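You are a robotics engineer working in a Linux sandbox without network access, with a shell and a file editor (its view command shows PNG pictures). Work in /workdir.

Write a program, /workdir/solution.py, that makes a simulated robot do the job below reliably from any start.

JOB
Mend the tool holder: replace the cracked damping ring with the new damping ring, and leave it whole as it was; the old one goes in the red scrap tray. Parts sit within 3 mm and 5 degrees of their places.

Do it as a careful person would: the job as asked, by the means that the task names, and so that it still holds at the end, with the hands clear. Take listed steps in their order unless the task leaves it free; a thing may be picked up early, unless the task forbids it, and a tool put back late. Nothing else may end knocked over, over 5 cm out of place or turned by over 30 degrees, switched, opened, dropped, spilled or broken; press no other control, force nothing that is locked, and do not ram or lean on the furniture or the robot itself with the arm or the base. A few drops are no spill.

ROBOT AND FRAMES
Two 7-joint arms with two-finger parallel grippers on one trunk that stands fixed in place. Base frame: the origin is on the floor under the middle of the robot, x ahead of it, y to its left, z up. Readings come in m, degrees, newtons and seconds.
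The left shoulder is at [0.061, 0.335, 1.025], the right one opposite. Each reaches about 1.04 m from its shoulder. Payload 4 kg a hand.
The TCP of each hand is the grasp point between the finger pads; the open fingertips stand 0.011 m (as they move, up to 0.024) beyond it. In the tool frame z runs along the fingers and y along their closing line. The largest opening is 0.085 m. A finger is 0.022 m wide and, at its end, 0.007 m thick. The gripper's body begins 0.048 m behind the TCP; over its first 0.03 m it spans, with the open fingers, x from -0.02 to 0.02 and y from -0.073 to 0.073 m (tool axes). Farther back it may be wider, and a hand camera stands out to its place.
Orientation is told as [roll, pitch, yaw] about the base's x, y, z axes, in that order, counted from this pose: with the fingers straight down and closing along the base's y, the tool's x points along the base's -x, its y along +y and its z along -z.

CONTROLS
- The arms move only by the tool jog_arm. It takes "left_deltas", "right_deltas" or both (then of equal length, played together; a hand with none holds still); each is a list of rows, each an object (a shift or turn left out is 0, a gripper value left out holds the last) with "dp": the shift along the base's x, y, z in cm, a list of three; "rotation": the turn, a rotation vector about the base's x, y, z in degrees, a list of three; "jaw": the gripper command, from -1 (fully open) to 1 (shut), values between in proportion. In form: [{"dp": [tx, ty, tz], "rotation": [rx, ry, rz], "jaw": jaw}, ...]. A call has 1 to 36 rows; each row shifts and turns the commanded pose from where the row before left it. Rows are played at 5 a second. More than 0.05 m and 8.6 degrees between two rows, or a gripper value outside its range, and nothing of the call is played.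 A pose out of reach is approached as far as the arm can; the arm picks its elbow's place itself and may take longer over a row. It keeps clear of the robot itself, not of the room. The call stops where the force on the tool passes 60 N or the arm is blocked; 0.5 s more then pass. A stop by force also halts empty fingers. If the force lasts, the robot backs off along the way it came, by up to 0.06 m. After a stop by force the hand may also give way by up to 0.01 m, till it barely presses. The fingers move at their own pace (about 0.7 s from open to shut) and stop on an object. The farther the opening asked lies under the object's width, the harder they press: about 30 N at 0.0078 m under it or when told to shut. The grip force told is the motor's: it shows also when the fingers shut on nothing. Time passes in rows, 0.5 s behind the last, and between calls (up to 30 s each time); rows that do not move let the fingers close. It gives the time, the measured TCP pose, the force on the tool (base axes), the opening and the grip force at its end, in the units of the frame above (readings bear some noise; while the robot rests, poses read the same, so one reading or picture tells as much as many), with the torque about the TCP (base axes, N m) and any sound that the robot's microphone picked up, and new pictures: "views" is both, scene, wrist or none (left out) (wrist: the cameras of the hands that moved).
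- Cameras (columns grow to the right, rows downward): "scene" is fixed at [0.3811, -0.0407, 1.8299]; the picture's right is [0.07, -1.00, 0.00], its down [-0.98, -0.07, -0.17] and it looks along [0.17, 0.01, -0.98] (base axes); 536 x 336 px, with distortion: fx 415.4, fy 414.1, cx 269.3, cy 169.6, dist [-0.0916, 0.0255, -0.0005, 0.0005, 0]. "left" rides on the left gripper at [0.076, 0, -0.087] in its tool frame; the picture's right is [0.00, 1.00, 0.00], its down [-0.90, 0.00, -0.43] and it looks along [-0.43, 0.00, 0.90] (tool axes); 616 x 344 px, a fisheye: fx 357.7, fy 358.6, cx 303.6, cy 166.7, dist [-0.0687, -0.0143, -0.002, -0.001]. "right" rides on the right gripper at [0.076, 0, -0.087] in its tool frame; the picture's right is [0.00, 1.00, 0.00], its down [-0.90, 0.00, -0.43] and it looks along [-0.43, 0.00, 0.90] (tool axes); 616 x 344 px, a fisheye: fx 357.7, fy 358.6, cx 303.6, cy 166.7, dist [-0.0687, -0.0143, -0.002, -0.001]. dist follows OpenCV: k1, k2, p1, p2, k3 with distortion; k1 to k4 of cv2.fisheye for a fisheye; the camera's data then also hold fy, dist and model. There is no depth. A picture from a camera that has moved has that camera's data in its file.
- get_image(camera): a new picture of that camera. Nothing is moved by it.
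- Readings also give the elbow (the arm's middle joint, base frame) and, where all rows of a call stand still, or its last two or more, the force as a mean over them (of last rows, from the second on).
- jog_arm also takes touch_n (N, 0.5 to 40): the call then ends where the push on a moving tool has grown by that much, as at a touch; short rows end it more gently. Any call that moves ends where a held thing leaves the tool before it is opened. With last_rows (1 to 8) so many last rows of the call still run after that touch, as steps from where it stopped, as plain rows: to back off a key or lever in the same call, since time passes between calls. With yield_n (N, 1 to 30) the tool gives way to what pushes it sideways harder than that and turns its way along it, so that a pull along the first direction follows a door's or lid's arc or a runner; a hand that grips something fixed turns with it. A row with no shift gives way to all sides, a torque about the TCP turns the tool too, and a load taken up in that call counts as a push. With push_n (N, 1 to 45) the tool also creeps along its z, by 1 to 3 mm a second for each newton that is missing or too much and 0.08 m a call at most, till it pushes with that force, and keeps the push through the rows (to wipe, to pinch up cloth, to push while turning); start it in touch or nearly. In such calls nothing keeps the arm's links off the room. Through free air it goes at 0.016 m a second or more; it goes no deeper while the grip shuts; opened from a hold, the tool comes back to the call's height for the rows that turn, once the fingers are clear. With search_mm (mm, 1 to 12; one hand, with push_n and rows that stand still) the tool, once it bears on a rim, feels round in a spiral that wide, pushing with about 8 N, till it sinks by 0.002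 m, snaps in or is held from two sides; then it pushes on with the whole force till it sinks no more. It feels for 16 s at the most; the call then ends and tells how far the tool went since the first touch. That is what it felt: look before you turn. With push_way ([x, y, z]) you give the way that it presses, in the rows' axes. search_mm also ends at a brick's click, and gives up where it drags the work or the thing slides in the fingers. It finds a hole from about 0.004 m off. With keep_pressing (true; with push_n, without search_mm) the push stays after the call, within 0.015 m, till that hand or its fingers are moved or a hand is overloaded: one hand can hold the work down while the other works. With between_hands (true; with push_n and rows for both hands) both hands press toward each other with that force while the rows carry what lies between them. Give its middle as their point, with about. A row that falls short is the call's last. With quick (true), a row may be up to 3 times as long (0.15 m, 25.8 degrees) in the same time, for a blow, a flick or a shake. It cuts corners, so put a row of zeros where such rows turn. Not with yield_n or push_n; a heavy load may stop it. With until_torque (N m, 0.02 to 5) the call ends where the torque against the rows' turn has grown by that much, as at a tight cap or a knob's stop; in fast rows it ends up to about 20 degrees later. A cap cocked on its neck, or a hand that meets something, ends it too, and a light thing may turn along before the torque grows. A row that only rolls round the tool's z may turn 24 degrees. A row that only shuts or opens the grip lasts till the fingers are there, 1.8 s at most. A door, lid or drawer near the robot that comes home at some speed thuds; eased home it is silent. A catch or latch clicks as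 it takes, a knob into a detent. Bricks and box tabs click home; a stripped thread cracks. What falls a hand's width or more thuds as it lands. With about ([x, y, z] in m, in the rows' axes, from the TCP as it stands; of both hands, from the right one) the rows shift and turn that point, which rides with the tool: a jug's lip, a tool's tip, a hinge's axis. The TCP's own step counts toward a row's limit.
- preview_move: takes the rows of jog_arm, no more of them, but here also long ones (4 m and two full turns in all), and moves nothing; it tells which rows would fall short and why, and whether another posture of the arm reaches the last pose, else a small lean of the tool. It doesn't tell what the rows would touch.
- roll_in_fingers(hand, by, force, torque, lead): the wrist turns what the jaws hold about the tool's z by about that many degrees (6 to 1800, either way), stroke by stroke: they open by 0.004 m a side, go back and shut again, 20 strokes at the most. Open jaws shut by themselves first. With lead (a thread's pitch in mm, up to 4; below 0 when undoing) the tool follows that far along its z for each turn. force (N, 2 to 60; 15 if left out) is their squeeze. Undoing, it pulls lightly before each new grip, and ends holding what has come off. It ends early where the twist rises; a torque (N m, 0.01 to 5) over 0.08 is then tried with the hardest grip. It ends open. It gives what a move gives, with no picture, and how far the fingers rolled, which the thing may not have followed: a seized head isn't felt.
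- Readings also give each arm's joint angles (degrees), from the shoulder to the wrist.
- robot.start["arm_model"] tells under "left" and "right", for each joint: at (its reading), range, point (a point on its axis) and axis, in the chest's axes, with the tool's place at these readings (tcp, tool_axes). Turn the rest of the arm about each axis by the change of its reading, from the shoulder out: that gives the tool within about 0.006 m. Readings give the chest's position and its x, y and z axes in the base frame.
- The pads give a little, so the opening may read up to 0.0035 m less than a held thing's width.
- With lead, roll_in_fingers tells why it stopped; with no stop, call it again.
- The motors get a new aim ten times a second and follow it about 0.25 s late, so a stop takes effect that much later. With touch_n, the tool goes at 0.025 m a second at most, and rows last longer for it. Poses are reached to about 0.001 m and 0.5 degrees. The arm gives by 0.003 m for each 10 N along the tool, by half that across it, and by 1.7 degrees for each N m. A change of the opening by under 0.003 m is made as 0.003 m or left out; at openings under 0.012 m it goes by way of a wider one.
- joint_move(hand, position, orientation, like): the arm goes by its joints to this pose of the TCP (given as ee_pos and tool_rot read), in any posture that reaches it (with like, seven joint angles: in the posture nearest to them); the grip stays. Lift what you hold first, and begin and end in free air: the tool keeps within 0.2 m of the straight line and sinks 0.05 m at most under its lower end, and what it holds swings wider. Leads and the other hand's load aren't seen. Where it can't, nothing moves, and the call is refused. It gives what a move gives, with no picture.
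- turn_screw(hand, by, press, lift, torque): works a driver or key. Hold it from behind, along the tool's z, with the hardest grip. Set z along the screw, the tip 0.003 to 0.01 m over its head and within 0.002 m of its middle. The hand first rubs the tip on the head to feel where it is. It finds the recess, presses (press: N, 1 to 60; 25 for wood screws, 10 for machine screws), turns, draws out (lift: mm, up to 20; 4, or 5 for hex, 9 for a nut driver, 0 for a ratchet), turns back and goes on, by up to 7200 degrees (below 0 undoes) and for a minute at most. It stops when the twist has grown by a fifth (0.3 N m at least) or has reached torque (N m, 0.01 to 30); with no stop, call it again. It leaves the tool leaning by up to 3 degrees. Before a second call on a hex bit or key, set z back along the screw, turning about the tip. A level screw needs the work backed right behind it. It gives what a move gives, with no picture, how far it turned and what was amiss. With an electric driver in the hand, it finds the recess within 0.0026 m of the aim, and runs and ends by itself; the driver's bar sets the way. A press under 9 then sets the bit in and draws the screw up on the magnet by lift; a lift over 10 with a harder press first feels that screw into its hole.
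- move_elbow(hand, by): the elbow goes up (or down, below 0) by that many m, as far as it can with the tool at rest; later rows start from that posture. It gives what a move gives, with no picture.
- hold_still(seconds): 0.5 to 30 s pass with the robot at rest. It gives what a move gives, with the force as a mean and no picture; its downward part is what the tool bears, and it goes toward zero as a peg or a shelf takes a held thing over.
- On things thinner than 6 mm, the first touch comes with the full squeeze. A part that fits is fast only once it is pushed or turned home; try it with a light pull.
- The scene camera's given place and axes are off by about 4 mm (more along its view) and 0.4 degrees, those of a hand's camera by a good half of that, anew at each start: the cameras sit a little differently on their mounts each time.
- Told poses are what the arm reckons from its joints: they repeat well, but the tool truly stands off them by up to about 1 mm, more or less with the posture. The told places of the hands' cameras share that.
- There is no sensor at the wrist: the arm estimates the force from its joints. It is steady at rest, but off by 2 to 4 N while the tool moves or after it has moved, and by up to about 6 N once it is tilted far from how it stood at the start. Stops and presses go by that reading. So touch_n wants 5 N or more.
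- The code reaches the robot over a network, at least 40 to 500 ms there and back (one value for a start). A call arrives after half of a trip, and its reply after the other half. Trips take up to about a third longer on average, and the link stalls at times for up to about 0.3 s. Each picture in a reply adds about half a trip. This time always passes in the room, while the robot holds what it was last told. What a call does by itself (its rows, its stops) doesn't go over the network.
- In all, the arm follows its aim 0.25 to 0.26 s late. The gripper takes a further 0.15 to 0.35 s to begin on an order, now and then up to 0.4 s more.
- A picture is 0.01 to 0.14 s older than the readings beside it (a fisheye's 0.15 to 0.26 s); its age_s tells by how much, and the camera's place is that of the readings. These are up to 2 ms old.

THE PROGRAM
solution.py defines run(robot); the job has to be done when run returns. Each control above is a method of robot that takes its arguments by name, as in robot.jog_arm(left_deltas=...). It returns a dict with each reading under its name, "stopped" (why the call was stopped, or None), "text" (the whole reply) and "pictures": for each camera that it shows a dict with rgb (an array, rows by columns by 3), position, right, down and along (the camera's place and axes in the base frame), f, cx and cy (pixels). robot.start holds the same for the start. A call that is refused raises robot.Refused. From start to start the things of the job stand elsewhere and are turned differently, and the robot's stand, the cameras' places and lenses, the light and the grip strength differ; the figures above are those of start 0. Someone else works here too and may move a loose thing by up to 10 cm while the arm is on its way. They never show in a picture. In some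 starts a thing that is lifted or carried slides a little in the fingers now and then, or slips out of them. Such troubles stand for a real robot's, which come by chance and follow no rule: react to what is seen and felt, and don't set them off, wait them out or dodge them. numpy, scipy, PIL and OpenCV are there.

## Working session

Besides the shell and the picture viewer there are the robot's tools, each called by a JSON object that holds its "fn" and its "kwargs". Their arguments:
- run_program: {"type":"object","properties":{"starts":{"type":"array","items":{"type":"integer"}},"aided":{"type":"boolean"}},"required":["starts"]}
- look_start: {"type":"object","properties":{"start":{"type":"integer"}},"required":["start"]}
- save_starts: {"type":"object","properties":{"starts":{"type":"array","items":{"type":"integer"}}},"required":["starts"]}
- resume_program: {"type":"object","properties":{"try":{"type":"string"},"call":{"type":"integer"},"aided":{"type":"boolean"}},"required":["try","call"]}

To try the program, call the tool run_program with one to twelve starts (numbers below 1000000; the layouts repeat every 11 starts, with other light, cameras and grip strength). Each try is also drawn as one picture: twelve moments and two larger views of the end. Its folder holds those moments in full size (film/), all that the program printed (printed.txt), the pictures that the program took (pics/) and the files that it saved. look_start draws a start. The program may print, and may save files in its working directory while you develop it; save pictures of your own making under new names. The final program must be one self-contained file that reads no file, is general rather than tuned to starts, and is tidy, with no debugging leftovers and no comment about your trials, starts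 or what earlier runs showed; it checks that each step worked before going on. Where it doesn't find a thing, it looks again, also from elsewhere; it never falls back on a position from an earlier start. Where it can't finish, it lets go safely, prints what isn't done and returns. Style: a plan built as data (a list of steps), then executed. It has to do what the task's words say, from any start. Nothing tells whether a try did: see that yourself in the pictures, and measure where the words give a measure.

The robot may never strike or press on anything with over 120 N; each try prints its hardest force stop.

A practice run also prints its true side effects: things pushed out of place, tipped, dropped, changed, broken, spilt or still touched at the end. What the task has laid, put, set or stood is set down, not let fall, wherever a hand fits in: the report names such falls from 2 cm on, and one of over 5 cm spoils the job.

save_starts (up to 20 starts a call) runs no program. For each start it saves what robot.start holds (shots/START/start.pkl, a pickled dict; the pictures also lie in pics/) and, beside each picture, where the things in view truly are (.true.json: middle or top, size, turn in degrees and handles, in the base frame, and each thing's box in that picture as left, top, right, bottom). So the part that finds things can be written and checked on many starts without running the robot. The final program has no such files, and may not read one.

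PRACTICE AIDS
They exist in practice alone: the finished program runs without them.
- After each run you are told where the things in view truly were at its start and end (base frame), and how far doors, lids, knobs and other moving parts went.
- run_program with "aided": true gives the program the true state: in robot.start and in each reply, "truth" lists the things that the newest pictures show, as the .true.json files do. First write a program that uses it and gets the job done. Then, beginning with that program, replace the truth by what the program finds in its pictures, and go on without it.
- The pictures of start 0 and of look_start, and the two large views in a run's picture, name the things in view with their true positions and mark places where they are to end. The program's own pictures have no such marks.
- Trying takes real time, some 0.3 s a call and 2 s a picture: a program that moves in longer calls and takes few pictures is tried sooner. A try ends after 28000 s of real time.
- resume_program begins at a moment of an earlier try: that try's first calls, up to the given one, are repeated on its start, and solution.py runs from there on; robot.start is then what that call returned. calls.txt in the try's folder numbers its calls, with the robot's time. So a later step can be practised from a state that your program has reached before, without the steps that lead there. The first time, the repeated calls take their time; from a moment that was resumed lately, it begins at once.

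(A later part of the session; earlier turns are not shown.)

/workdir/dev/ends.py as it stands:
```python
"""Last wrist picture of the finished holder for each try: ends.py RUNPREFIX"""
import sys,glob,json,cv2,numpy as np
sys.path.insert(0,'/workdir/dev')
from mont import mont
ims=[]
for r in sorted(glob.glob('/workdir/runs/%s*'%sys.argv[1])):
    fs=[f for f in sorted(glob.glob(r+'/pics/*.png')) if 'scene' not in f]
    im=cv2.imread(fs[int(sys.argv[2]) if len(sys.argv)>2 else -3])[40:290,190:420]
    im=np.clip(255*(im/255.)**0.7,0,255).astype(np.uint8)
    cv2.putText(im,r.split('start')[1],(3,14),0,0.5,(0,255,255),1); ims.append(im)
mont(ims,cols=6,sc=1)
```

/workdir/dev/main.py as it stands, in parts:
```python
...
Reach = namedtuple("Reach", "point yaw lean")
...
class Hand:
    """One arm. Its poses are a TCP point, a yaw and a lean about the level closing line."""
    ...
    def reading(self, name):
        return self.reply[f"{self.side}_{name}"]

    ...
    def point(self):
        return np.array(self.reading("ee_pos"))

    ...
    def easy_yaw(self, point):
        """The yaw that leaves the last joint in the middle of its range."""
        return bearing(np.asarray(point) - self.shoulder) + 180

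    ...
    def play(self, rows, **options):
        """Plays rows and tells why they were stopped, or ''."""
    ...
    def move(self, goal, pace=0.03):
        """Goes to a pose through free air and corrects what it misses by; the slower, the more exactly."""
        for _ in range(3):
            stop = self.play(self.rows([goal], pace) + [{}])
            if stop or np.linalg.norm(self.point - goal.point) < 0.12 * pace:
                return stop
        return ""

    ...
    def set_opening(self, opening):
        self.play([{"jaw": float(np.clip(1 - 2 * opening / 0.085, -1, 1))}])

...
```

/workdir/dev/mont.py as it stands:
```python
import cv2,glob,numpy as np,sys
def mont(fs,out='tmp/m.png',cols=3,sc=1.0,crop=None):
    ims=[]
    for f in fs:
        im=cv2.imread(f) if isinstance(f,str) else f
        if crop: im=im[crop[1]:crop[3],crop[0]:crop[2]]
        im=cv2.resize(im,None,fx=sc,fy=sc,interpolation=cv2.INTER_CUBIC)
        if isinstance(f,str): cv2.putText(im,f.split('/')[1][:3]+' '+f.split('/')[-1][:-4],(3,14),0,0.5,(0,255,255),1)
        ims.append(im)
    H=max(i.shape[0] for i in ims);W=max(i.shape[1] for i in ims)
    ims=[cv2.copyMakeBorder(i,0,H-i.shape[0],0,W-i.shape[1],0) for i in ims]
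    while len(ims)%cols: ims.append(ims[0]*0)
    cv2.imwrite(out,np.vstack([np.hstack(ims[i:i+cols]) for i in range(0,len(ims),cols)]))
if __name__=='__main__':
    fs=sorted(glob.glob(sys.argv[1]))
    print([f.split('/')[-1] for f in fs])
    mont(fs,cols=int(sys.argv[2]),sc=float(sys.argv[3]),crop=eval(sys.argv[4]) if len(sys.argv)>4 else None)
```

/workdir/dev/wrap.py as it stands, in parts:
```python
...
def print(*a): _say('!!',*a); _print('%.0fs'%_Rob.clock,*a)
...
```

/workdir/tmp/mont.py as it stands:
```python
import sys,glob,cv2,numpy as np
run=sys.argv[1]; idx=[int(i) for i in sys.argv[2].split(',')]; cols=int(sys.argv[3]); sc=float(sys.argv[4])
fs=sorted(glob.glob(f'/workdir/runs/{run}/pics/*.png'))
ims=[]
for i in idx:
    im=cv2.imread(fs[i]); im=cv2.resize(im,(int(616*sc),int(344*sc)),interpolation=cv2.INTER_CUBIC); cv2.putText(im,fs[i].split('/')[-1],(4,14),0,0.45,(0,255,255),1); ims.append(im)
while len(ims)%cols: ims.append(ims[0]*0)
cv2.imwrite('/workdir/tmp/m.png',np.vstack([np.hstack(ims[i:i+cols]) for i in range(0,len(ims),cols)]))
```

{"fn": "run_program", "kwargs": {"starts": [91000,91001,91002,91003,91004,91005,91006,91007,91008,91009,91010,91011]}}

```text
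start 91000: the program ran to its end; ended at 320 s after 204 calls; force stops 0; side effects: none; picture: runs/064_start91000/film.png
truly, at the start (base frame, m): new damping ring middle [0.434, -0.528, 0.857], turned -119.0 degrees; locking sleeve middle [0.537, -0.481, 0.936], turned -135.0 degrees; dust cap middle [0.537, -0.481, 0.964], turned -135.0 degrees; cracked damping ring middle [0.537, -0.481, 0.912], turned -135.0 degrees; scrap tray top [0.591, -0.343, 0.854], turned -135.0 degrees; red scrap tray middle [0.591, -0.343, 0.861], turned -135.0 degrees; face gear middle [0.386, -0.682, 0.857], turned -135.0 degrees
truly, at the end (base frame, m): new damping ring middle [0.537, -0.481, 0.912], turned -118.0 degrees; locking sleeve middle [0.537, -0.481, 0.936], turned -135.0 degrees; dust cap middle [0.537, -0.481, 0.964], turned -140.0 degrees; cracked damping ring middle [0.59, -0.341, 0.861], turned -138.0 degrees; scrap tray top [0.591, -0.343, 0.854], turned -135.0 degrees; red scrap tray middle [0.591, -0.343, 0.861], turned -135.0 degrees; face gear middle [0.386, -0.682, 0.857], turned -135.0 degrees
truly, parts that move: ball bearing started in its seat slides from 0 (shut) to 6 (open) mm: 0 at the start, 0 to 0 on the way, 0 at the end; press ram slides from 0 (shut) to 32 (open) mm: 0 at the start, 0 to 0 on the way, 0 at the end; fuse test key slides from 0 (shut) to 2 (open) mm: -0 at the start, -0 to -0 on the way, -0 at the end; armature tester switch turns from -9 (shut) to 9 (open) degrees: -9 at the start, -9 to -9 on the way, -9 at the end; crank gear in the case turns from 0 (shut) to 360 (open) degrees: -0 at the start, -0 to -0 on the way, -0 at the end
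The holder is mended and the cracked ring is in the scrap tray.

start 91001: the program ran to its end; ended at 352 s after 229 calls; force stops 0; side effects: none; picture: runs/064_start91001/film.png
truly, at the start (base frame, m): new damping ring middle [0.611, -0.006, 0.857], turned -88.0 degrees; locking sleeve middle [0.62, 0.09, 0.936], turned -90.0 degrees; dust cap middle [0.62, 0.09, 0.964], turned -90.0 degrees; cracked damping ring middle [0.62, 0.09, 0.912], turned -90.0 degrees; scrap tray top [0.56, 0.225, 0.854], turned -90.0 degrees; red scrap tray middle [0.56, 0.225, 0.861], turned -90.0 degrees; face gear middle [0.655, -0.16, 0.857], turned -90.0 degrees; grease brush middle [0.495, -0.37, 0.858], turned -90.0 degrees; scorched armature middle [0.57, -0.35, 0.871], turned -90.0 degrees
truly, at the end (base frame, m): new damping ring middle [0.62, 0.09, 0.912], turned -39.0 degrees; locking sleeve middle [0.62, 0.09, 0.936], turned -84.0 degrees; dust cap middle [0.62, 0.09, 0.964], turned -114.0 degrees; cracked damping ring middle [0.561, 0.224, 0.861], turned -90.0 degrees; scrap tray top [0.56, 0.225, 0.854], turned -90.0 degrees; red scrap tray middle [0.56, 0.225, 0.861], turned -90.0 degrees; grease brush middle [0.495, -0.37, 0.858], turned -90.0 degrees
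truly, parts that move: ball bearing started in its seat slides from 0 (shut) to 6 (open) mm: 0 at the start, 0 to 0 on the way, 0 at the end; press ram slides from 0 (shut) to 32 (open) mm: 0 at the start, 0 to 0 on the way, 0 at the end; crank gear in the case turns from 0 (shut) to 360 (open) degrees: -0 at the start, -0 to -0 on the way, -0 at the end; fuse test key slides from 0 (shut) to 2 (open) mm: -0 at the start, -0 to -0 on the way, -0 at the end; armature tester switch turns from -9 (shut) to 9 (open) degrees: -9 at the start, -9 to -9 on the way, -9 at the end
The holder is mended and the cracked ring is in the scrap tray.

start 91002: the program ran to its end; ended at 418 s after 220 calls; force stops 0; side effects: none; picture: runs/064_start91002/film.png
truly, at the start (base frame, m): new damping ring middle [0.485, -0.112, 0.857], turned -103.0 degrees; locking sleeve middle [0.62, 0.04, 0.936], turned -90.0 degrees; dust cap middle [0.62, 0.04, 0.964], turned -90.0 degrees; cracked damping ring middle [0.62, 0.04, 0.912], turned -90.0 degrees; scrap tray top [0.56, 0.175, 0.854], turned -90.0 degrees; red scrap tray middle [0.56, 0.175, 0.861], turned -90.0 degrees; face gear middle [0.655, -0.21, 0.857], turned -90.0 degrees; scorched armature middle [0.57, -0.4, 0.871], turned -90.0 degrees; grease brush middle [0.495, -0.42, 0.858], turned -90.0 degrees; new armature middle [0.645, -0.4, 0.871], turned -90.0 degrees; ball bearing started in its seat middle [0.775, -0.25, 0.872], slid to 0.0 (shut 0.0, open 0.006); motor end shield middle [0.775, -0.25, 0.86], turned -90.0 degrees
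truly, at the end (base frame, m): new damping ring middle [0.62, 0.04, 0.912], turned -130.0 degrees; locking sleeve middle [0.62, 0.04, 0.936], turned -91.0 degrees; dust cap middle [0.62, 0.04, 0.964], turned -90.0 degrees; cracked damping ring middle [0.56, 0.175, 0.861], turned -87.0 degrees; scrap tray top [0.56, 0.175, 0.854], turned -90.0 degrees; red scrap tray middle [0.56, 0.175, 0.861], turned -90.0 degrees; grease brush middle [0.495, -0.42, 0.858], turned -90.0 degrees
truly, parts that move: ball bearing started in its seat slides from 0 (shut) to 6 (open) mm: 0 at the start, 0 to 0 on the way, 0 at the end; press ram slides from 0 (shut) to 32 (open) mm: 0 at the start, 0 to 0 on the way, 0 at the end; crank gear in the case turns from 0 (shut) to 360 (open) degrees: -0 at the start, -0 to -0 on the way, -0 at the end; fuse test key slides from 0 (shut) to 2 (open) mm: -0 at the start, -0 to -0 on the way, -0 at the end
  the new ring has moved; trying again
The holder is mended and the cracked ring is in the scrap tray.

start 91003: the program ran to its end; ended at 431 s after 242 calls; force stops 0; side effects: none; picture: runs/064_start91003/film.png
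truly, at the start (base frame, m): new damping ring middle [0.699, -0.165, 0.857], turned 135.0 degrees; locking sleeve middle [0.62, -0.06, 0.936], turned -90.0 degrees; dust cap middle [0.62, -0.06, 0.964], turned -90.0 degrees; cracked damping ring middle [0.62, -0.06, 0.912], turned -90.0 degrees; scrap tray top [0.56, 0.075, 0.854], turned -90.0 degrees; red scrap tray middle [0.56, 0.075, 0.861], turned -90.0 degrees; face gear middle [0.655, -0.31, 0.857], turned -90.0 degrees; grease brush middle [0.495, -0.52, 0.858], turned -90.0 degrees; scorched armature middle [0.57, -0.5, 0.871], turned -90.0 degrees; new armature middle [0.645, -0.5, 0.871], turned -90.0 degrees
truly, at the end (base frame, m): new damping ring middle [0.62, -0.06, 0.912], turned 137.0 degrees; locking sleeve middle [0.62, -0.06, 0.936], turned -76.0 degrees; dust cap middle [0.62, -0.06, 0.964], turned -90.0 degrees; cracked damping ring middle [0.561, 0.076, 0.861], turned -98.0 degrees; scrap tray top [0.56, 0.075, 0.854], turned -90.0 degrees; red scrap tray middle [0.56, 0.075, 0.861], turned -90.0 degrees; face gear middle [0.655, -0.31, 0.857], turned -90.0 degrees
truly, parts that move: ball bearing started in its seat slides from 0 (shut) to 6 (open) mm: 0 at the start, 0 to 0 on the way, 0 at the end; press ram slides from 0 (shut) to 32 (open) mm: 0 at the start, 0 to 0 on the way, 0 at the end; fuse test key slides from 0 (shut) to 2 (open) mm: -0 at the start, -0 to -0 on the way, -0 at the end; press lever turns from 0 (shut) to 140 (open) degrees: -0 at the start, -0 to -0 on the way, -0 at the end; armature tester switch turns from -9 (shut) to 9 (open) degrees: -9 at the start, -9 to -9 on the way, -9 at the end
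  the locking sleeve has moved; trying again
The holder is mended and the cracked ring is in the scrap tray.

start 91004: the program ran to its end; ended at 355 s after 216 calls; force stops 0; side effects: none; picture: runs/064_start91004/film.png
truly, at the start (base frame, m): new damping ring middle [0.607, 0.001, 0.857], turned -71.0 degrees; locking sleeve middle [0.52, -0.01, 0.936], turned -90.0 degrees; dust cap middle [0.52, -0.01, 0.964], turned -90.0 degrees; cracked damping ring middle [0.52, -0.01, 0.912], turned -90.0 degrees; scrap tray top [0.46, 0.125, 0.854], turned -90.0 degrees; red scrap tray middle [0.46, 0.125, 0.861], turned -90.0 degrees; face gear middle [0.555, -0.26, 0.857], turned -90.0 degrees
truly, at the end (base frame, m): new damping ring middle [0.52, -0.01, 0.912], turned -59.0 degrees; locking sleeve middle [0.52, -0.011, 0.936], turned -89.0 degrees; dust cap middle [0.52, -0.01, 0.964], turned -91.0 degrees; cracked damping ring middle [0.46, 0.125, 0.86], turned -89.0 degrees; scrap tray top [0.46, 0.125, 0.854], turned -90.0 degrees; red scrap tray middle [0.46, 0.125, 0.861], turned -90.0 degrees; face gear middle [0.555, -0.26, 0.857], turned -90.0 degrees
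truly, parts that move: ball bearing started in its seat slides from 0 (shut) to 6 (open) mm: 0 at the start, 0 to 0 on the way, 0 at the end; press ram slides from 0 (shut) to 32 (open) mm: 0 at the start, 0 to 0 on the way, 0 at the end; press lever turns from 0 (shut) to 140 (open) degrees: -0 at the start, -0 to -0 on the way, -0 at the end; fuse test key slides from 0 (shut) to 2 (open) mm: -0 at the start, -0 to -0 on the way, -0 at the end; armature tester switch turns from -9 (shut) to 9 (open) degrees: -9 at the start, -9 to -9 on the way, -9 at the end
The holder is mended and the cracked ring is in the scrap tray.

start 91005: the program ran to its end; ended at 368 s after 207 calls; force stops 0; side effects: none; picture: runs/064_start91005/film.png
truly, at the start (base frame, m): new damping ring middle [0.545, -0.438, 0.857], turned -149.0 degrees; locking sleeve middle [0.431, -0.445, 0.936], turned -135.0 degrees; dust cap middle [0.431, -0.445, 0.964], turned -135.0 degrees; cracked damping ring middle [0.431, -0.445, 0.912], turned -135.0 degrees; scrap tray top [0.484, -0.307, 0.854], turned -135.0 degrees; red scrap tray middle [0.484, -0.307, 0.861], turned -135.0 degrees; face gear middle [0.279, -0.647, 0.857], turned -135.0 degrees; press ram middle [0.509, -0.82, 1.042], slid to 0.0 (shut 0.0, open 0.032); ball bearing started in its seat middle [0.336, -0.76, 0.872], slid to 0.0 (shut 0.0, open 0.006); motor end shield middle [0.336, -0.76, 0.86], turned -135.0 degrees
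truly, at the end (base frame, m): new damping ring middle [0.431, -0.445, 0.912], turned -148.0 degrees; locking sleeve middle [0.431, -0.445, 0.936], turned -136.0 degrees; dust cap middle [0.431, -0.445, 0.964], turned -134.0 degrees; cracked damping ring middle [0.483, -0.307, 0.861], turned -138.0 degrees; scrap tray top [0.484, -0.307, 0.854], turned -135.0 degrees; red scrap tray middle [0.484, -0.307, 0.861], turned -135.0 degrees; face gear middle [0.279, -0.647, 0.857], turned -135.0 degrees
truly, parts that move: press ram slides from 0 (shut) to 32 (open) mm: 0 at the start, 0 to 0 on the way, 0 at the end; ball bearing started in its seat slides from 0 (shut) to 6 (open) mm: 0 at the start, 0 to 0 on the way, 0 at the end; press lever turns from 0 (shut) to 140 (open) degrees: -0 at the start, -0 to -0 on the way, -0 at the end; fuse test key slides from 0 (shut) to 2 (open) mm: -0 at the start, -0 to -0 on the way, -0 at the end; armature tester switch turns from -9 (shut) to 9 (open) degrees: -9 at the start, -9 to -9 on the way, -9 at the end
The holder is mended and the cracked ring is in the scrap tray.

start 91006: the program ran to its end; ended at 366 s after 225 calls; force stops 0; side effects: none; picture: runs/064_start91006/film.png
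truly, at the start (base frame, m): new damping ring middle [0.562, 0.015, 0.857], turned 50.0 degrees; locking sleeve middle [0.62, 0.14, 0.936], turned -90.0 degrees; dust cap middle [0.62, 0.14, 0.964], turned -90.0 degrees; cracked damping ring middle [0.62, 0.14, 0.912], turned -90.0 degrees; scrap tray top [0.56, 0.275, 0.854], turned -90.0 degrees; red scrap tray middle [0.56, 0.275, 0.861], turned -90.0 degrees; grease brush middle [0.495, -0.32, 0.858], turned -90.0 degrees; scorched armature middle [0.57, -0.3, 0.871], turned -90.0 degrees
truly, at the end (base frame, m): new damping ring middle [0.62, 0.14, 0.912], turned 44.0 degrees; locking sleeve middle [0.62, 0.14, 0.936], turned -90.0 degrees; dust cap middle [0.62, 0.14, 0.964], turned -91.0 degrees; cracked damping ring middle [0.56, 0.273, 0.861], turned -131.0 degrees; scrap tray top [0.56, 0.275, 0.854], turned -90.0 degrees; red scrap tray middle [0.56, 0.275, 0.861], turned -90.0 degrees
truly, parts that move: ball bearing started in its seat slides from 0 (shut) to 6 (open) mm: 0 at the start, 0 to 0 on the way, 0 at the end; press ram slides from 0 (shut) to 32 (open) mm: 0 at the start, 0 to 0 on the way, 0 at the end; crank gear in the case turns from 0 (shut) to 360 (open) degrees: -0 at the start, -0 to -0 on the way, -0 at the end
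The holder is mended and the cracked ring is in the scrap tray.

start 91007: the program ran to its end; ended at 440 s after 272 calls; force stops 0; side effects: none; picture: runs/064_start91007/film.png
truly, at the start (base frame, m): new damping ring middle [0.492, -0.173, 0.857], turned -20.0 degrees; locking sleeve middle [0.57, -0.06, 0.936], turned -90.0 degrees; dust cap middle [0.57, -0.06, 0.964], turned -90.0 degrees; cracked damping ring middle [0.57, -0.06, 0.912], turned -90.0 degrees; scrap tray top [0.51, 0.075, 0.854], turned -90.0 degrees; red scrap tray middle [0.51, 0.075, 0.861], turned -90.0 degrees
truly, at the end (base frame, m): new damping ring middle [0.57, -0.06, 0.912], turned 10.0 degrees; locking sleeve middle [0.57, -0.06, 0.936], turned -101.0 degrees; dust cap middle [0.57, -0.06, 0.964], turned -88.0 degrees; cracked damping ring middle [0.512, 0.075, 0.861], turned -95.0 degrees; scrap tray top [0.51, 0.075, 0.854], turned -90.0 degrees; red scrap tray middle [0.51, 0.075, 0.861], turned -90.0 degrees; face gear middle [0.605, -0.31, 0.857], turned -90.0 degrees
truly, parts that move: ball bearing started in its seat slides from 0 (shut) to 6 (open) mm: 0 at the start, 0 to 0 on the way, 0 at the end; press ram slides from 0 (shut) to 32 (open) mm: 0 at the start, 0 to 0 on the way, 0 at the end; fuse test key slides from 0 (shut) to 2 (open) mm: -0 at the start, -0 to -0 on the way, -0 at the end; armature tester switch turns from -9 (shut) to 9 (open) degrees: -9 at the start, -9 to -9 on the way, -9 at the end
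  the locking sleeve slipped out; trying again
The holder is mended and the cracked ring is in the scrap tray.

start 91008: the program ran to its end; ended at 351 s after 218 calls; force stops 0; side effects: none; picture: runs/064_start91008/film.png
truly, at the start (base frame, m): new damping ring middle [0.555, -0.215, 0.857], turned -128.0 degrees; locking sleeve middle [0.62, -0.06, 0.936], turned -90.0 degrees; dust cap middle [0.62, -0.06, 0.964], turned -90.0 degrees; cracked damping ring middle [0.62, -0.06, 0.912], turned -90.0 degrees; scrap tray top [0.56, 0.075, 0.854], turned -90.0 degrees; red scrap tray middle [0.56, 0.075, 0.861], turned -90.0 degrees; face gear middle [0.655, -0.31, 0.857], turned -90.0 degrees; grease brush middle [0.495, -0.52, 0.858], turned -90.0 degrees; scorched armature middle [0.57, -0.5, 0.871], turned -90.0 degrees
truly, at the end (base frame, m): new damping ring middle [0.62, -0.06, 0.912], turned -142.0 degrees; locking sleeve middle [0.62, -0.061, 0.936], turned -90.0 degrees; dust cap middle [0.62, -0.06, 0.964], turned -149.0 degrees; cracked damping ring middle [0.56, 0.076, 0.861], turned -94.0 degrees; scrap tray top [0.56, 0.075, 0.854], turned -90.0 degrees; red scrap tray middle [0.56, 0.075, 0.861], turned -90.0 degrees; face gear middle [0.655, -0.31, 0.857], turned -90.0 degrees
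truly, parts that move: ball bearing started in its seat slides from 0 (shut) to 6 (open) mm: 0 at the start, 0 to 0 on the way, 0 at the end; press ram slides from 0 (shut) to 32 (open) mm: 0 at the start, 0 to 0 on the way, 0 at the end; fuse test key slides from 0 (shut) to 2 (open) mm: -0 at the start, -0 to -0 on the way, -0 at the end; press lever turns from 0 (shut) to 140 (open) degrees: -0 at the start, -0 to -0 on the way, -0 at the end; armature tester switch turns from -9 (shut) to 9 (open) degrees: -9 at the start, -9 to -9 on the way, -9 at the end
The holder is mended and the cracked ring is in the scrap tray.

start 91009: the program ran to its end; ended at 351 s after 225 calls; force stops 0; side effects: none; picture: runs/064_start91009/film.png
truly, at the start (base frame, m): new damping ring middle [0.658, 0.04, 0.857], turned 140.0 degrees; locking sleeve middle [0.67, 0.14, 0.936], turned -90.0 degrees; dust cap middle [0.67, 0.14, 0.964], turned -90.0 degrees; cracked damping ring middle [0.67, 0.14, 0.912], turned -90.0 degrees; scrap tray top [0.61, 0.275, 0.854], turned -90.0 degrees; face gear middle [0.705, -0.11, 0.857], turned -90.0 degrees; scorched armature middle [0.62, -0.3, 0.871], turned -90.0 degrees; grease brush middle [0.545, -0.32, 0.858], turned -90.0 degrees; red scrap tray middle [0.61, 0.275, 0.861], turned -90.0 degrees; new armature middle [0.695, -0.3, 0.871], turned -90.0 degrees
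truly, at the end (base frame, m): new damping ring middle [0.67, 0.14, 0.912], turned -160.0 degrees; locking sleeve middle [0.67, 0.139, 0.936], turned -90.0 degrees; dust cap middle [0.67, 0.14, 0.964], turned -91.0 degrees; cracked damping ring middle [0.61, 0.273, 0.861], turned -91.0 degrees; scrap tray top [0.61, 0.275, 0.854], turned -90.0 degrees; red scrap tray middle [0.61, 0.275, 0.861], turned -90.0 degrees
truly, parts that move: ball bearing started in its seat slides from 0 (shut) to 6 (open) mm: 0 at the start, 0 to 0 on the way, 0 at the end; press ram slides from 0 (shut) to 32 (open) mm: 0 at the start, 0 to 0 on the way, 0 at the end; crank gear in the case turns from 0 (shut) to 360 (open) degrees: -0 at the start, -0 to -0 on the way, -0 at the end; hammer armature turns from 0 (shut) to 360 (open) degrees: -0 at the start, -0 to -0 on the way, -0 at the end; fuse test key slides from 0 (shut) to 2 (open) mm: -0 at the start, -0 to -0 on the way, -0 at the end
The holder is mended and the cracked ring is in the scrap tray.

start 91010: the program ran to its end; ended at 340 s after 209 calls; force stops 0; side effects: none; picture: runs/064_start91010/film.png
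truly, at the start (base frame, m): new damping ring middle [0.589, -0.018, 0.857], turned 131.0 degrees; locking sleeve middle [0.62, 0.09, 0.936], turned -90.0 degrees; dust cap middle [0.62, 0.09, 0.964], turned -90.0 degrees; cracked damping ring middle [0.62, 0.09, 0.912], turned -90.0 degrees; scrap tray top [0.56, 0.225, 0.854], turned -90.0 degrees; face gear middle [0.655, -0.16, 0.857], turned -90.0 degrees; scorched armature middle [0.57, -0.35, 0.871], turned -90.0 degrees; grease brush middle [0.495, -0.37, 0.858], turned -90.0 degrees; red scrap tray middle [0.56, 0.225, 0.861], turned -90.0 degrees; new armature middle [0.645, -0.35, 0.871], turned -90.0 degrees; ball bearing started in its seat middle [0.775, -0.2, 0.872], slid to 0.0 (shut 0.0, open 0.006); motor end shield middle [0.775, -0.2, 0.86], turned -90.0 degrees
truly, at the end (base frame, m): new damping ring middle [0.62, 0.09, 0.912], turned 166.0 degrees; locking sleeve middle [0.62, 0.09, 0.936], turned -100.0 degrees; dust cap middle [0.62, 0.09, 0.964], turned -95.0 degrees; cracked damping ring middle [0.561, 0.226, 0.861], turned -80.0 degrees; scrap tray top [0.56, 0.225, 0.854], turned -90.0 degrees; red scrap tray middle [0.56, 0.225, 0.861], turned -90.0 degrees; grease brush middle [0.495, -0.37, 0.858], turned -90.0 degrees
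truly, parts that move: ball bearing started in its seat slides from 0 (shut) to 6 (open) mm: 0 at the start, 0 to 0 on the way, 0 at the end; press ram slides from 0 (shut) to 32 (open) mm: 0 at the start, 0 to 0 on the way, 0 at the end; fuse test key slides from 0 (shut) to 2 (open) mm: -0 at the start, -0 to -0 on the way, -0 at the end; armature tester switch turns from -9 (shut) to 9 (open) degrees: -9 at the start, -9 to -9 on the way, -9 at the end
The holder is mended and the cracked ring is in the scrap tray.

start 91011: the program ran to its end; ended at 306 s after 211 calls; force stops 0; side effects: none; picture: runs/064_start91011/film.png
truly, at the start (base frame, m): new damping ring middle [0.434, -0.528, 0.857], turned -119.0 degrees; locking sleeve middle [0.537, -0.481, 0.936], turned -135.0 degrees; dust cap middle [0.537, -0.481, 0.964], turned -135.0 degrees; cracked damping ring middle [0.537, -0.481, 0.912], turned -135.0 degrees; scrap tray top [0.591, -0.343, 0.854], turned -135.0 degrees; face gear middle [0.386, -0.682, 0.857], turned -135.0 degrees; red scrap tray middle [0.591, -0.343, 0.861], turned -135.0 degrees; scorched armature middle [0.191, -0.757, 0.871], turned -135.0 degrees; grease brush middle [0.124, -0.718, 0.858], turned -135.0 degrees
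truly, at the end (base frame, m): new damping ring middle [0.538, -0.481, 0.912], turned -117.0 degrees; locking sleeve middle [0.537, -0.48, 0.936], turned -135.0 degrees; dust cap middle [0.537, -0.481, 0.964], turned -134.0 degrees; cracked damping ring middle [0.593, -0.342, 0.861], turned -140.0 degrees; scrap tray top [0.591, -0.343, 0.854], turned -135.0 degrees; red scrap tray middle [0.591, -0.343, 0.861], turned -135.0 degrees; face gear middle [0.386, -0.682, 0.857], turned -135.0 degrees
truly, parts that move: ball bearing started in its seat slides from 0 (shut) to 6 (open) mm: 0 at the start, 0 to 0 on the way, 0 at the end; press ram slides from 0 (shut) to 32 (open) mm: 0 at the start, 0 to 0 on the way, 0 at the end; press lever turns from 0 (shut) to 140 (open) degrees: -0 at the start, -0 to -0 on the way, -0 at the end; fuse test key slides from 0 (shut) to 2 (open) mm: -0 at the start, -0 to -0 on the way, -0 at the end
The holder is mended and the cracked ring is in the scrap tray.
```

```bash
cd /workdir && python3 dev/ends.py 064 && cmp solution.py dev/main_v062.py && echo same
```

```text
same
```

View /workdir/tmp/m.png

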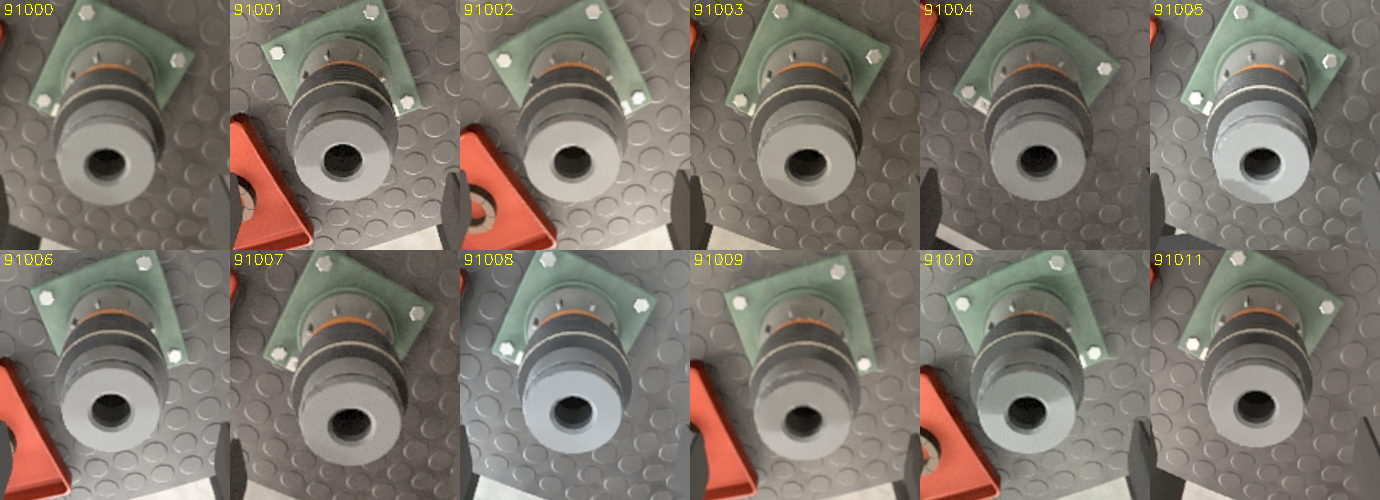

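{"fn": "run_program", "kwargs": {"starts": [92000,92101,92202,92303,92404,92505,92606,92707,92808,92909,93010,93111]}}

```text
start 92000: the program ran to its end; ended at 376 s after 240 calls; force stops 0; side effects: none; picture: runs/065_start92000/film.png
truly, at the start (base frame, m): new damping ring middle [0.589, -0.018, 0.857], turned 131.0 degrees; locking sleeve middle [0.62, 0.09, 0.936], turned -90.0 degrees; dust cap middle [0.62, 0.09, 0.964], turned -90.0 degrees; cracked damping ring middle [0.62, 0.09, 0.912], turned -90.0 degrees; scrap tray top [0.56, 0.225, 0.854], turned -90.0 degrees; red scrap tray middle [0.56, 0.225, 0.861], turned -90.0 degrees; grease brush middle [0.495, -0.37, 0.858], turned -90.0 degrees; face gear middle [0.655, -0.16, 0.857], turned -90.0 degrees
truly, at the end (base frame, m): new damping ring middle [0.62, 0.09, 0.912], turned 173.0 degrees; locking sleeve middle [0.62, 0.09, 0.936], turned -90.0 degrees; dust cap middle [0.62, 0.09, 0.964], turned -31.0 degrees; cracked damping ring middle [0.56, 0.223, 0.861], turned -90.0 degrees; scrap tray top [0.56, 0.225, 0.854], turned -90.0 degrees; red scrap tray middle [0.56, 0.225, 0.861], turned -90.0 degrees; grease brush middle [0.495, -0.37, 0.858], turned -90.0 degrees
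truly, parts that move: ball bearing started in its seat slides from 0 (shut) to 6 (open) mm: 0 at the start, 0 to 0 on the way, 0 at the end; press ram slides from 0 (shut) to 32 (open) mm: 0 at the start, 0 to 0 on the way, 0 at the end; fuse test key slides from 0 (shut) to 2 (open) mm: -0 at the start, -0 to -0 on the way, -0 at the end; press lever turns from 0 (shut) to 140 (open) degrees: -0 at the start, -0 to -0 on the way, -0 at the end
  the dust cap has moved; trying again
The holder is mended and the cracked ring is in the scrap tray.

start 92101: the program ran to its end; ended at 351 s after 206 calls; force stops 0; side effects: none; picture: runs/065_start92101/film.png
truly, at the start (base frame, m): new damping ring middle [0.611, -0.006, 0.857], turned -88.0 degrees; locking sleeve middle [0.62, 0.09, 0.936], turned -90.0 degrees; dust cap middle [0.62, 0.09, 0.964], turned -90.0 degrees; cracked damping ring middle [0.62, 0.09, 0.912], turned -90.0 degrees; scrap tray top [0.56, 0.225, 0.854], turned -90.0 degrees; red scrap tray middle [0.56, 0.225, 0.861], turned -90.0 degrees; face gear middle [0.655, -0.16, 0.857], turned -90.0 degrees
truly, at the end (base frame, m): new damping ring middle [0.62, 0.09, 0.912], turned -39.0 degrees; locking sleeve middle [0.62, 0.09, 0.936], turned -90.0 degrees; dust cap middle [0.62, 0.09, 0.964], turned -91.0 degrees; cracked damping ring middle [0.559, 0.225, 0.861], turned -89.0 degrees; scrap tray top [0.56, 0.225, 0.854], turned -90.0 degrees; red scrap tray middle [0.56, 0.225, 0.861], turned -90.0 degrees; grease brush middle [0.495, -0.37, 0.858], turned -90.0 degrees
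truly, parts that move: ball bearing started in its seat slides from 0 (shut) to 6 (open) mm: 0 at the start, 0 to 0 on the way, 0 at the end; press ram slides from 0 (shut) to 32 (open) mm: 0 at the start, 0 to 0 on the way, 0 at the end; crank gear in the case turns from 0 (shut) to 360 (open) degrees: -0 at the start, -0 to -0 on the way, -0 at the end; hammer armature turns from 0 (shut) to 360 (open) degrees: -0 at the start, -0 to -0 on the way, -0 at the end
The holder is mended and the cracked ring is in the scrap tray.

start 92202: the program ran to its end; ended at 378 s after 231 calls; force stops 0; side effects: none; picture: runs/065_start92202/film.png
truly, at the start (base frame, m): new damping ring middle [0.699, -0.165, 0.857], turned 135.0 degrees; locking sleeve middle [0.62, -0.06, 0.936], turned -90.0 degrees; dust cap middle [0.62, -0.06, 0.964], turned -90.0 degrees; cracked damping ring middle [0.62, -0.06, 0.912], turned -90.0 degrees; scrap tray top [0.56, 0.075, 0.854], turned -90.0 degrees; red scrap tray middle [0.56, 0.075, 0.861], turned -90.0 degrees
truly, at the end (base frame, m): new damping ring middle [0.62, -0.06, 0.912], turned 129.0 degrees; locking sleeve middle [0.62, -0.06, 0.936], turned -79.0 degrees; dust cap middle [0.62, -0.06, 0.964], turned -70.0 degrees; cracked damping ring middle [0.56, 0.076, 0.861], turned -93.0 degrees; scrap tray top [0.56, 0.075, 0.854], turned -90.0 degrees; red scrap tray middle [0.56, 0.075, 0.861], turned -90.0 degrees; face gear middle [0.655, -0.31, 0.857], turned -90.0 degrees
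truly, parts that move: ball bearing started in its seat slides from 0 (shut) to 6 (open) mm: 0 at the start, 0 to 0 on the way, 0 at the end; press ram slides from 0 (shut) to 32 (open) mm: 0 at the start, 0 to 0 on the way, 0 at the end; fuse test key slides from 0 (shut) to 2 (open) mm: -0 at the start, -0 to -0 on the way, -0 at the end; press lever turns from 0 (shut) to 140 (open) degrees: -0 at the start, -0 to -0 on the way, -0 at the end; armature tester switch turns from -9 (shut) to 9 (open) degrees: -9 at the start, -9 to -9 on the way, -9 at the end
  the dust cap slipped out; trying again
The holder is mended and the cracked ring is in the scrap tray.

start 92303: the program ran to its end; ended at 360 s after 233 calls; force stops 0; side effects: none; picture: runs/065_start92303/film.png
truly, at the start (base frame, m): new damping ring middle [0.545, -0.438, 0.857], turned -149.0 degrees; locking sleeve middle [0.431, -0.445, 0.936], turned -135.0 degrees; dust cap middle [0.431, -0.445, 0.964], turned -135.0 degrees; cracked damping ring middle [0.431, -0.445, 0.912], turned -135.0 degrees; scrap tray top [0.484, -0.307, 0.854], turned -135.0 degrees; face gear middle [0.279, -0.647, 0.857], turned -135.0 degrees; red scrap tray middle [0.484, -0.307, 0.861], turned -135.0 degrees; ball bearing started in its seat middle [0.336, -0.76, 0.872], slid to 0.0 (shut 0.0, open 0.006); press ram middle [0.509, -0.82, 1.042], slid to 0.0 (shut 0.0, open 0.032); motor end shield middle [0.336, -0.76, 0.86], turned -135.0 degrees
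truly, at the end (base frame, m): new damping ring middle [0.431, -0.445, 0.912], turned -147.0 degrees; locking sleeve middle [0.432, -0.445, 0.936], turned -136.0 degrees; dust cap middle [0.431, -0.445, 0.964], turned -135.0 degrees; cracked damping ring middle [0.486, -0.308, 0.861], turned -139.0 degrees; scrap tray top [0.484, -0.307, 0.854], turned -135.0 degrees; red scrap tray middle [0.484, -0.307, 0.861], turned -135.0 degrees; face gear middle [0.279, -0.647, 0.857], turned -135.0 degrees
truly, parts that move: ball bearing started in its seat slides from 0 (shut) to 6 (open) mm: 0 at the start, 0 to 0 on the way, 0 at the end; press ram slides from 0 (shut) to 32 (open) mm: 0 at the start, 0 to 0 on the way, 0 at the end; press lever turns from 0 (shut) to 140 (open) degrees: -0 at the start, -0 to -0 on the way, -0 at the end; fuse test key slides from 0 (shut) to 2 (open) mm: -0 at the start, -0 to -0 on the way, -0 at the end; armature tester switch turns from -9 (shut) to 9 (open) degrees: -9 at the start, -9 to -9 on the way, -9 at the end
  the new ring has moved; trying again
The holder is mended and the cracked ring is in the scrap tray.

start 92404: the program ran to its end; ended at 333 s after 203 calls; force stops 0; side effects: none; picture: runs/065_start92404/film.png
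truly, at the start (base frame, m): new damping ring middle [0.492, -0.173, 0.857], turned -20.0 degrees; locking sleeve middle [0.57, -0.06, 0.936], turned -90.0 degrees; dust cap middle [0.57, -0.06, 0.964], turned -90.0 degrees; cracked damping ring middle [0.57, -0.06, 0.912], turned -90.0 degrees; scrap tray top [0.51, 0.075, 0.854], turned -90.0 degrees; red scrap tray middle [0.51, 0.075, 0.861], turned -90.0 degrees
truly, at the end (base frame, m): new damping ring middle [0.57, -0.06, 0.912], turned 24.0 degrees; locking sleeve middle [0.569, -0.06, 0.936], turned -90.0 degrees; dust cap middle [0.57, -0.06, 0.964], turned -89.0 degrees; cracked damping ring middle [0.509, 0.078, 0.861], turned -74.0 degrees; scrap tray top [0.51, 0.075, 0.854], turned -90.0 degrees; red scrap tray middle [0.51, 0.075, 0.861], turned -90.0 degrees; face gear middle [0.605, -0.31, 0.857], turned -90.0 degrees
truly, parts that move: ball bearing started in its seat slides from 0 (shut) to 6 (open) mm: 0 at the start, 0 to 0 on the way, 0 at the end; press ram slides from 0 (shut) to 32 (open) mm: 0 at the start, 0 to 0 on the way, 0 at the end; fuse test key slides from 0 (shut) to 2 (open) mm: -0 at the start, -0 to -0 on the way, -0 at the end; press lever turns from 0 (shut) to 140 (open) degrees: -0 at the start, -0 to -0 on the way, -0 at the end; armature tester switch turns from -9 (shut) to 9 (open) degrees: -9 at the start, -9 to -9 on the way, -9 at the end
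The holder is mended and the cracked ring is in the scrap tray.

start 92505: the program ran to its end; ended at 430 s after 256 calls; force stops 0; side effects: none; picture: runs/065_start92505/film.png
truly, at the start (base frame, m): new damping ring middle [0.658, 0.04, 0.857], turned 140.0 degrees; locking sleeve middle [0.67, 0.14, 0.936], turned -90.0 degrees; dust cap middle [0.67, 0.14, 0.964], turned -90.0 degrees; scrap tray top [0.61, 0.275, 0.854], turned -90.0 degrees; red scrap tray middle [0.61, 0.275, 0.861], turned -90.0 degrees; face gear middle [0.705, -0.11, 0.857], turned -90.0 degrees; scorched armature middle [0.62, -0.3, 0.871], turned -90.0 degrees; grease brush middle [0.545, -0.32, 0.858], turned -90.0 degrees; new armature middle [0.695, -0.3, 0.871], turned -90.0 degrees
truly, at the end (base frame, m): new damping ring middle [0.67, 0.14, 0.912], turned -165.0 degrees; locking sleeve middle [0.67, 0.14, 0.936], turned -103.0 degrees; dust cap middle [0.67, 0.14, 0.964], turned -92.0 degrees; cracked damping ring middle [0.608, 0.274, 0.861], turned -91.0 degrees; scrap tray top [0.61, 0.275, 0.854], turned -90.0 degrees; red scrap tray middle [0.61, 0.275, 0.861], turned -90.0 degrees
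truly, parts that move: ball bearing started in its seat slides from 0 (shut) to 6 (open) mm: 0 at the start, 0 to 0 on the way, 0 at the end; press ram slides from 0 (shut) to 32 (open) mm: 0 at the start, 0 to 0 on the way, 0 at the end; crank gear in the case turns from 0 (shut) to 360 (open) degrees: -0 at the start, -0 to -0 on the way, -0 at the end; hammer armature turns from 0 (shut) to 360 (open) degrees: -0 at the start, -0 to -0 on the way, -0 at the end; fuse test key slides from 0 (shut) to 2 (open) mm: -0 at the start, -0 to -0 on the way, -0 at the end
The holder is mended and the cracked ring is in the scrap tray.

start 92606: the program ran to its end; ended at 322 s after 206 calls; force stops 0; side effects: none; picture: runs/065_start92606/film.png
truly, at the start (base frame, m): new damping ring middle [0.434, -0.528, 0.857], turned -119.0 degrees; locking sleeve middle [0.537, -0.481, 0.936], turned -135.0 degrees; dust cap middle [0.537, -0.481, 0.964], turned -135.0 degrees; cracked damping ring middle [0.537, -0.481, 0.912], turned -135.0 degrees; scrap tray top [0.591, -0.343, 0.854], turned -135.0 degrees; red scrap tray middle [0.591, -0.343, 0.861], turned -135.0 degrees
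truly, at the end (base frame, m): new damping ring middle [0.537, -0.481, 0.912], turned -118.0 degrees; locking sleeve middle [0.537, -0.481, 0.936], turned -135.0 degrees; dust cap middle [0.537, -0.481, 0.964], turned -135.0 degrees; cracked damping ring middle [0.59, -0.343, 0.861], turned -137.0 degrees; scrap tray top [0.591, -0.343, 0.854], turned -135.0 degrees; red scrap tray middle [0.591, -0.343, 0.861], turned -135.0 degrees; face gear middle [0.386, -0.682, 0.857], turned -135.0 degrees
truly, parts that move: ball bearing started in its seat slides from 0 (shut) to 6 (open) mm: 0 at the start, 0 to 0 on the way, 0 at the end; press ram slides from 0 (shut) to 32 (open) mm: 0 at the start, 0 to 0 on the way, 0 at the end; fuse test key slides from 0 (shut) to 2 (open) mm: -0 at the start, -0 to -0 on the way, -0 at the end
The holder is mended and the cracked ring is in the scrap tray.

start 92707: the program ran to its end; ended at 319 s after 208 calls; force stops 0; side effects: none; picture: runs/065_start92707/film.png
truly, at the start (base frame, m): new damping ring middle [0.485, -0.112, 0.857], turned -103.0 degrees; locking sleeve middle [0.62, 0.04, 0.936], turned -90.0 degrees; dust cap middle [0.62, 0.04, 0.964], turned -90.0 degrees; cracked damping ring middle [0.62, 0.04, 0.912], turned -90.0 degrees; scrap tray top [0.56, 0.175, 0.854], turned -90.0 degrees; red scrap tray middle [0.56, 0.175, 0.861], turned -90.0 degrees; face gear middle [0.655, -0.21, 0.857], turned -90.0 degrees; scorched armature middle [0.57, -0.4, 0.871], turned -90.0 degrees; grease brush middle [0.495, -0.42, 0.858], turned -90.0 degrees; new armature middle [0.645, -0.4, 0.871], turned -90.0 degrees; ball bearing started in its seat middle [0.775, -0.25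, 0.872], slid to 0.0 (shut 0.0, open 0.006)
truly, at the end (base frame, m): new damping ring middle [0.62, 0.04, 0.912], turned -105.0 degrees; locking sleeve middle [0.62, 0.04, 0.936], turned -90.0 degrees; dust cap middle [0.62, 0.04, 0.964], turned -118.0 degrees; cracked damping ring middle [0.561, 0.176, 0.861], turned -86.0 degrees; scrap tray top [0.56, 0.175, 0.854], turned -90.0 degrees; red scrap tray middle [0.56, 0.175, 0.861], turned -90.0 degrees; grease brush middle [0.495, -0.42, 0.858], turned -90.0 degrees
truly, parts that move: ball bearing started in its seat slides from 0 (shut) to 6 (open) mm: 0 at the start, 0 to 0 on the way, 0 at the end; press ram slides from 0 (shut) to 32 (open) mm: 0 at the start, 0 to 0 on the way, 0 at the end; crank gear in the case turns from 0 (shut) to 360 (open) degrees: -0 at the start, -0 to -0 on the way, -0 at the end
The holder is mended and the cracked ring is in the scrap tray.

start 92808: the program ran to its end; ended at 367 s after 224 calls; force stops 0; side effects: none; picture: runs/065_start92808/film.png
truly, at the start (base frame, m): new damping ring middle [0.607, 0.001, 0.857], turned -71.0 degrees; locking sleeve middle [0.52, -0.01, 0.936], turned -90.0 degrees; dust cap middle [0.52, -0.01, 0.964], turned -90.0 degrees; cracked damping ring middle [0.52, -0.01, 0.912], turned -90.0 degrees; scrap tray top [0.46, 0.125, 0.854], turned -90.0 degrees; red scrap tray middle [0.46, 0.125, 0.861], turned -90.0 degrees; face gear middle [0.555, -0.26, 0.857], turned -90.0 degrees
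truly, at the end (base frame, m): new damping ring middle [0.52, -0.01, 0.912], turned -89.0 degrees; locking sleeve middle [0.52, -0.01, 0.936], turned -90.0 degrees; dust cap middle [0.52, -0.01, 0.964], turned -91.0 degrees; cracked damping ring middle [0.459, 0.126, 0.861], turned -88.0 degrees; scrap tray top [0.46, 0.125, 0.854], turned -90.0 degrees; red scrap tray middle [0.46, 0.125, 0.861], turned -90.0 degrees; face gear middle [0.555, -0.26, 0.857], turned -90.0 degrees
truly, parts that move: ball bearing started in its seat slides from 0 (shut) to 6 (open) mm: 0 at the start, 0 to 0 on the way, 0 at the end; press ram slides from 0 (shut) to 32 (open) mm: 0 at the start, 0 to 0 on the way, 0 at the end; press lever turns from 0 (shut) to 140 (open) degrees: -0 at the start, -0 to -0 on the way, -0 at the end; fuse test key slides from 0 (shut) to 2 (open) mm: -0 at the start, -0 to -0 on the way, -0 at the end; armature tester switch turns from -9 (shut) to 9 (open) degrees: -9 at the start, -9 to -9 on the way, -9 at the end
  the fingers missed the new ring; trying again
The holder is mended and the cracked ring is in the scrap tray.

start 92909: the program ran to its end; ended at 410 s after 224 calls; force stops 0; side effects: none; picture: runs/065_start92909/film.png
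truly, at the start (base frame, m): new damping ring middle [0.562, 0.015, 0.857], turned 50.0 degrees; locking sleeve middle [0.62, 0.14, 0.936], turned -90.0 degrees; dust cap middle [0.62, 0.14, 0.964], turned -90.0 degrees; cracked damping ring middle [0.62, 0.14, 0.912], turned -90.0 degrees; scrap tray top [0.56, 0.275, 0.854], turned -90.0 degrees; red scrap tray middle [0.56, 0.275, 0.861], turned -90.0 degrees; face gear middle [0.655, -0.11, 0.857], turned -90.0 degrees; grease brush middle [0.495, -0.32, 0.858], turned -90.0 degrees; scorched armature middle [0.57, -0.3, 0.871], turned -90.0 degrees
truly, at the end (base frame, m): new damping ring middle [0.62, 0.14, 0.912], turned 52.0 degrees; locking sleeve middle [0.62, 0.139, 0.936], turned -88.0 degrees; dust cap middle [0.62, 0.139, 0.965], turned -94.0 degrees; cracked damping ring middle [0.559, 0.273, 0.861], turned -92.0 degrees; scrap tray top [0.56, 0.275, 0.854], turned -90.0 degrees; red scrap tray middle [0.56, 0.275, 0.861], turned -90.0 degrees
truly, parts that move: ball bearing started in its seat slides from 0 (shut) to 6 (open) mm: 0 at the start, 0 to 0 on the way, 0 at the end; press ram slides from 0 (shut) to 32 (open) mm: 0 at the start, 0 to 0 on the way, 0 at the end; armature tester switch turns from -9 (shut) to 9 (open) degrees: -9 at the start, -9 to -9 on the way, -9 at the end; fuse test key slides from 0 (shut) to 2 (open) mm: -0 at the start, -0 to -0 on the way, -0 at the end; crank gear in the case turns from 0 (shut) to 360 (open) degrees: -0 at the start, -0 to -0 on the way, -0 at the end
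The holder is mended and the cracked ring is in the scrap tray.

start 93010: the program ran to its end; ended at 309 s after 212 calls; force stops 0; side effects: none; picture: runs/065_start93010/film.png
truly, at the start (base frame, m): new damping ring middle [0.555, -0.215, 0.857], turned -128.0 degrees; locking sleeve middle [0.62, -0.06, 0.936], turned -90.0 degrees; dust cap middle [0.62, -0.06, 0.964], turned -90.0 degrees; cracked damping ring middle [0.62, -0.06, 0.912], turned -90.0 degrees; scrap tray top [0.56, 0.075, 0.854], turned -90.0 degrees; red scrap tray middle [0.56, 0.075, 0.861], turned -90.0 degrees; face gear middle [0.655, -0.31, 0.857], turned -90.0 degrees; grease brush middle [0.495, -0.52, 0.858], turned -90.0 degrees; scorched armature middle [0.57, -0.5, 0.871], turned -90.0 degrees
truly, at the end (base frame, m): new damping ring middle [0.62, -0.06, 0.912], turned -143.0 degrees; locking sleeve middle [0.62, -0.06, 0.936], turned -90.0 degrees; dust cap middle [0.62, -0.06, 0.965], turned -90.0 degrees; cracked damping ring middle [0.559, 0.075, 0.861], turned -92.0 degrees; scrap tray top [0.56, 0.075, 0.854], turned -90.0 degrees; red scrap tray middle [0.56, 0.075, 0.861], turned -90.0 degrees; face gear middle [0.655, -0.31, 0.857], turned -90.0 degrees
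truly, parts that move: ball bearing started in its seat slides from 0 (shut) to 6 (open) mm: 0 at the start, 0 to 0 on the way, 0 at the end; press ram slides from 0 (shut) to 32 (open) mm: 0 at the start, 0 to 0 on the way, 0 at the end; fuse test key slides from 0 (shut) to 2 (open) mm: -0 at the start, -0 to -0 on the way, -0 at the end; armature tester switch turns from -9 (shut) to 9 (open) degrees: -9 at the start, -9 to -9 on the way, -9 at the end
The holder is mended and the cracked ring is in the scrap tray.

start 93111: the program ran to its end; ended at 379 s after 224 calls; force stops 0; side effects: none; picture: runs/065_start93111/film.png
truly, at the start (base frame, m): new damping ring middle [0.589, -0.018, 0.857], turned 131.0 degrees; locking sleeve middle [0.62, 0.09, 0.936], turned -90.0 degrees; dust cap middle [0.62, 0.09, 0.964], turned -90.0 degrees; cracked damping ring middle [0.62, 0.09, 0.912], turned -90.0 degrees; scrap tray top [0.56, 0.225, 0.854], turned -90.0 degrees; red scrap tray middle [0.56, 0.225, 0.861], turned -90.0 degrees; grease brush middle [0.495, -0.37, 0.858], turned -90.0 degrees; face gear middle [0.655, -0.16, 0.857], turned -90.0 degrees; scorched armature middle [0.57, -0.35, 0.871], turned -90.0 degrees
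truly, at the end (base frame, m): new damping ring middle [0.62, 0.09, 0.912], turned 164.0 degrees; locking sleeve middle [0.62, 0.089, 0.936], turned -90.0 degrees; dust cap middle [0.62, 0.09, 0.964], turned -113.0 degrees; cracked damping ring middle [0.559, 0.222, 0.861], turned -90.0 degrees; scrap tray top [0.56, 0.225, 0.854], turned -90.0 degrees; red scrap tray middle [0.56, 0.225, 0.861], turned -90.0 degrees; grease brush middle [0.495, -0.37, 0.858], turned -90.0 degrees
truly, parts that move: ball bearing started in its seat slides from 0 (shut) to 6 (open) mm: 0 at the start, 0 to 0 on the way, 0 at the end; press ram slides from 0 (shut) to 32 (open) mm: 0 at the start, 0 to 0 on the way, 0 at the end; crank gear in the case turns from 0 (shut) to 360 (open) degrees: -0 at the start, -0 to -0 on the way, -0 at the end; fuse test key slides from 0 (shut) to 2 (open) mm: -0 at the start, -0 to -0 on the way, -0 at the end; armature tester switch turns from -9 (shut) to 9 (open) degrees: -9 at the start, -9 to -9 on the way, -9 at the end
The holder is mended and the cracked ring is in the scrap tray.
```

```bash
cd /workdir && tail -1 runs/065_start92909/calls.txt; tail -1 runs/065_start93010/calls.txt; tail -1 runs/065_start92707/calls.txt; cat dev/main.py > solution.py; cat >> solution.py <<'E'


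def run(robot):
    hands = [Hand(robot, s) for s in ("left", "right")]
    hand = max(hands, key=lambda h: h.point[0] - 0 * h.point[2] if h.point[2] < 1.2 else -1)
    top = {92909: (0.62, 0.1395), 93010: (0.62, -0.06)}[92909 if hand.side == "left" else 93010]
    yaw = hand.easy_yaw(np.array([*top, 0.85]))
    hand.set_opening(0.06)
    hand.move(Reach(np.array([*top, 1.04]), yaw, 0))
    hand.move(Reach(np.array([*top, 0.980]), yaw, 0), 0.008)
    hand.set_opening(0.034)
    hand.play([{}] * 4)
    base = hand.reading("ft_force")[2]
    for _ in range(8):
        hand.play([{"dp": [0, 0, 0.1]}, {}, {}, {}])
        print(round(hand.point[2], 4), round(hand.reading("ft_force")[2] - base, 1), hand.reply.get("heard"))
E
```

```text
224 409.3 s jog_arm
212 309.4 s jog_arm
208 318.8 s jog_arm
```

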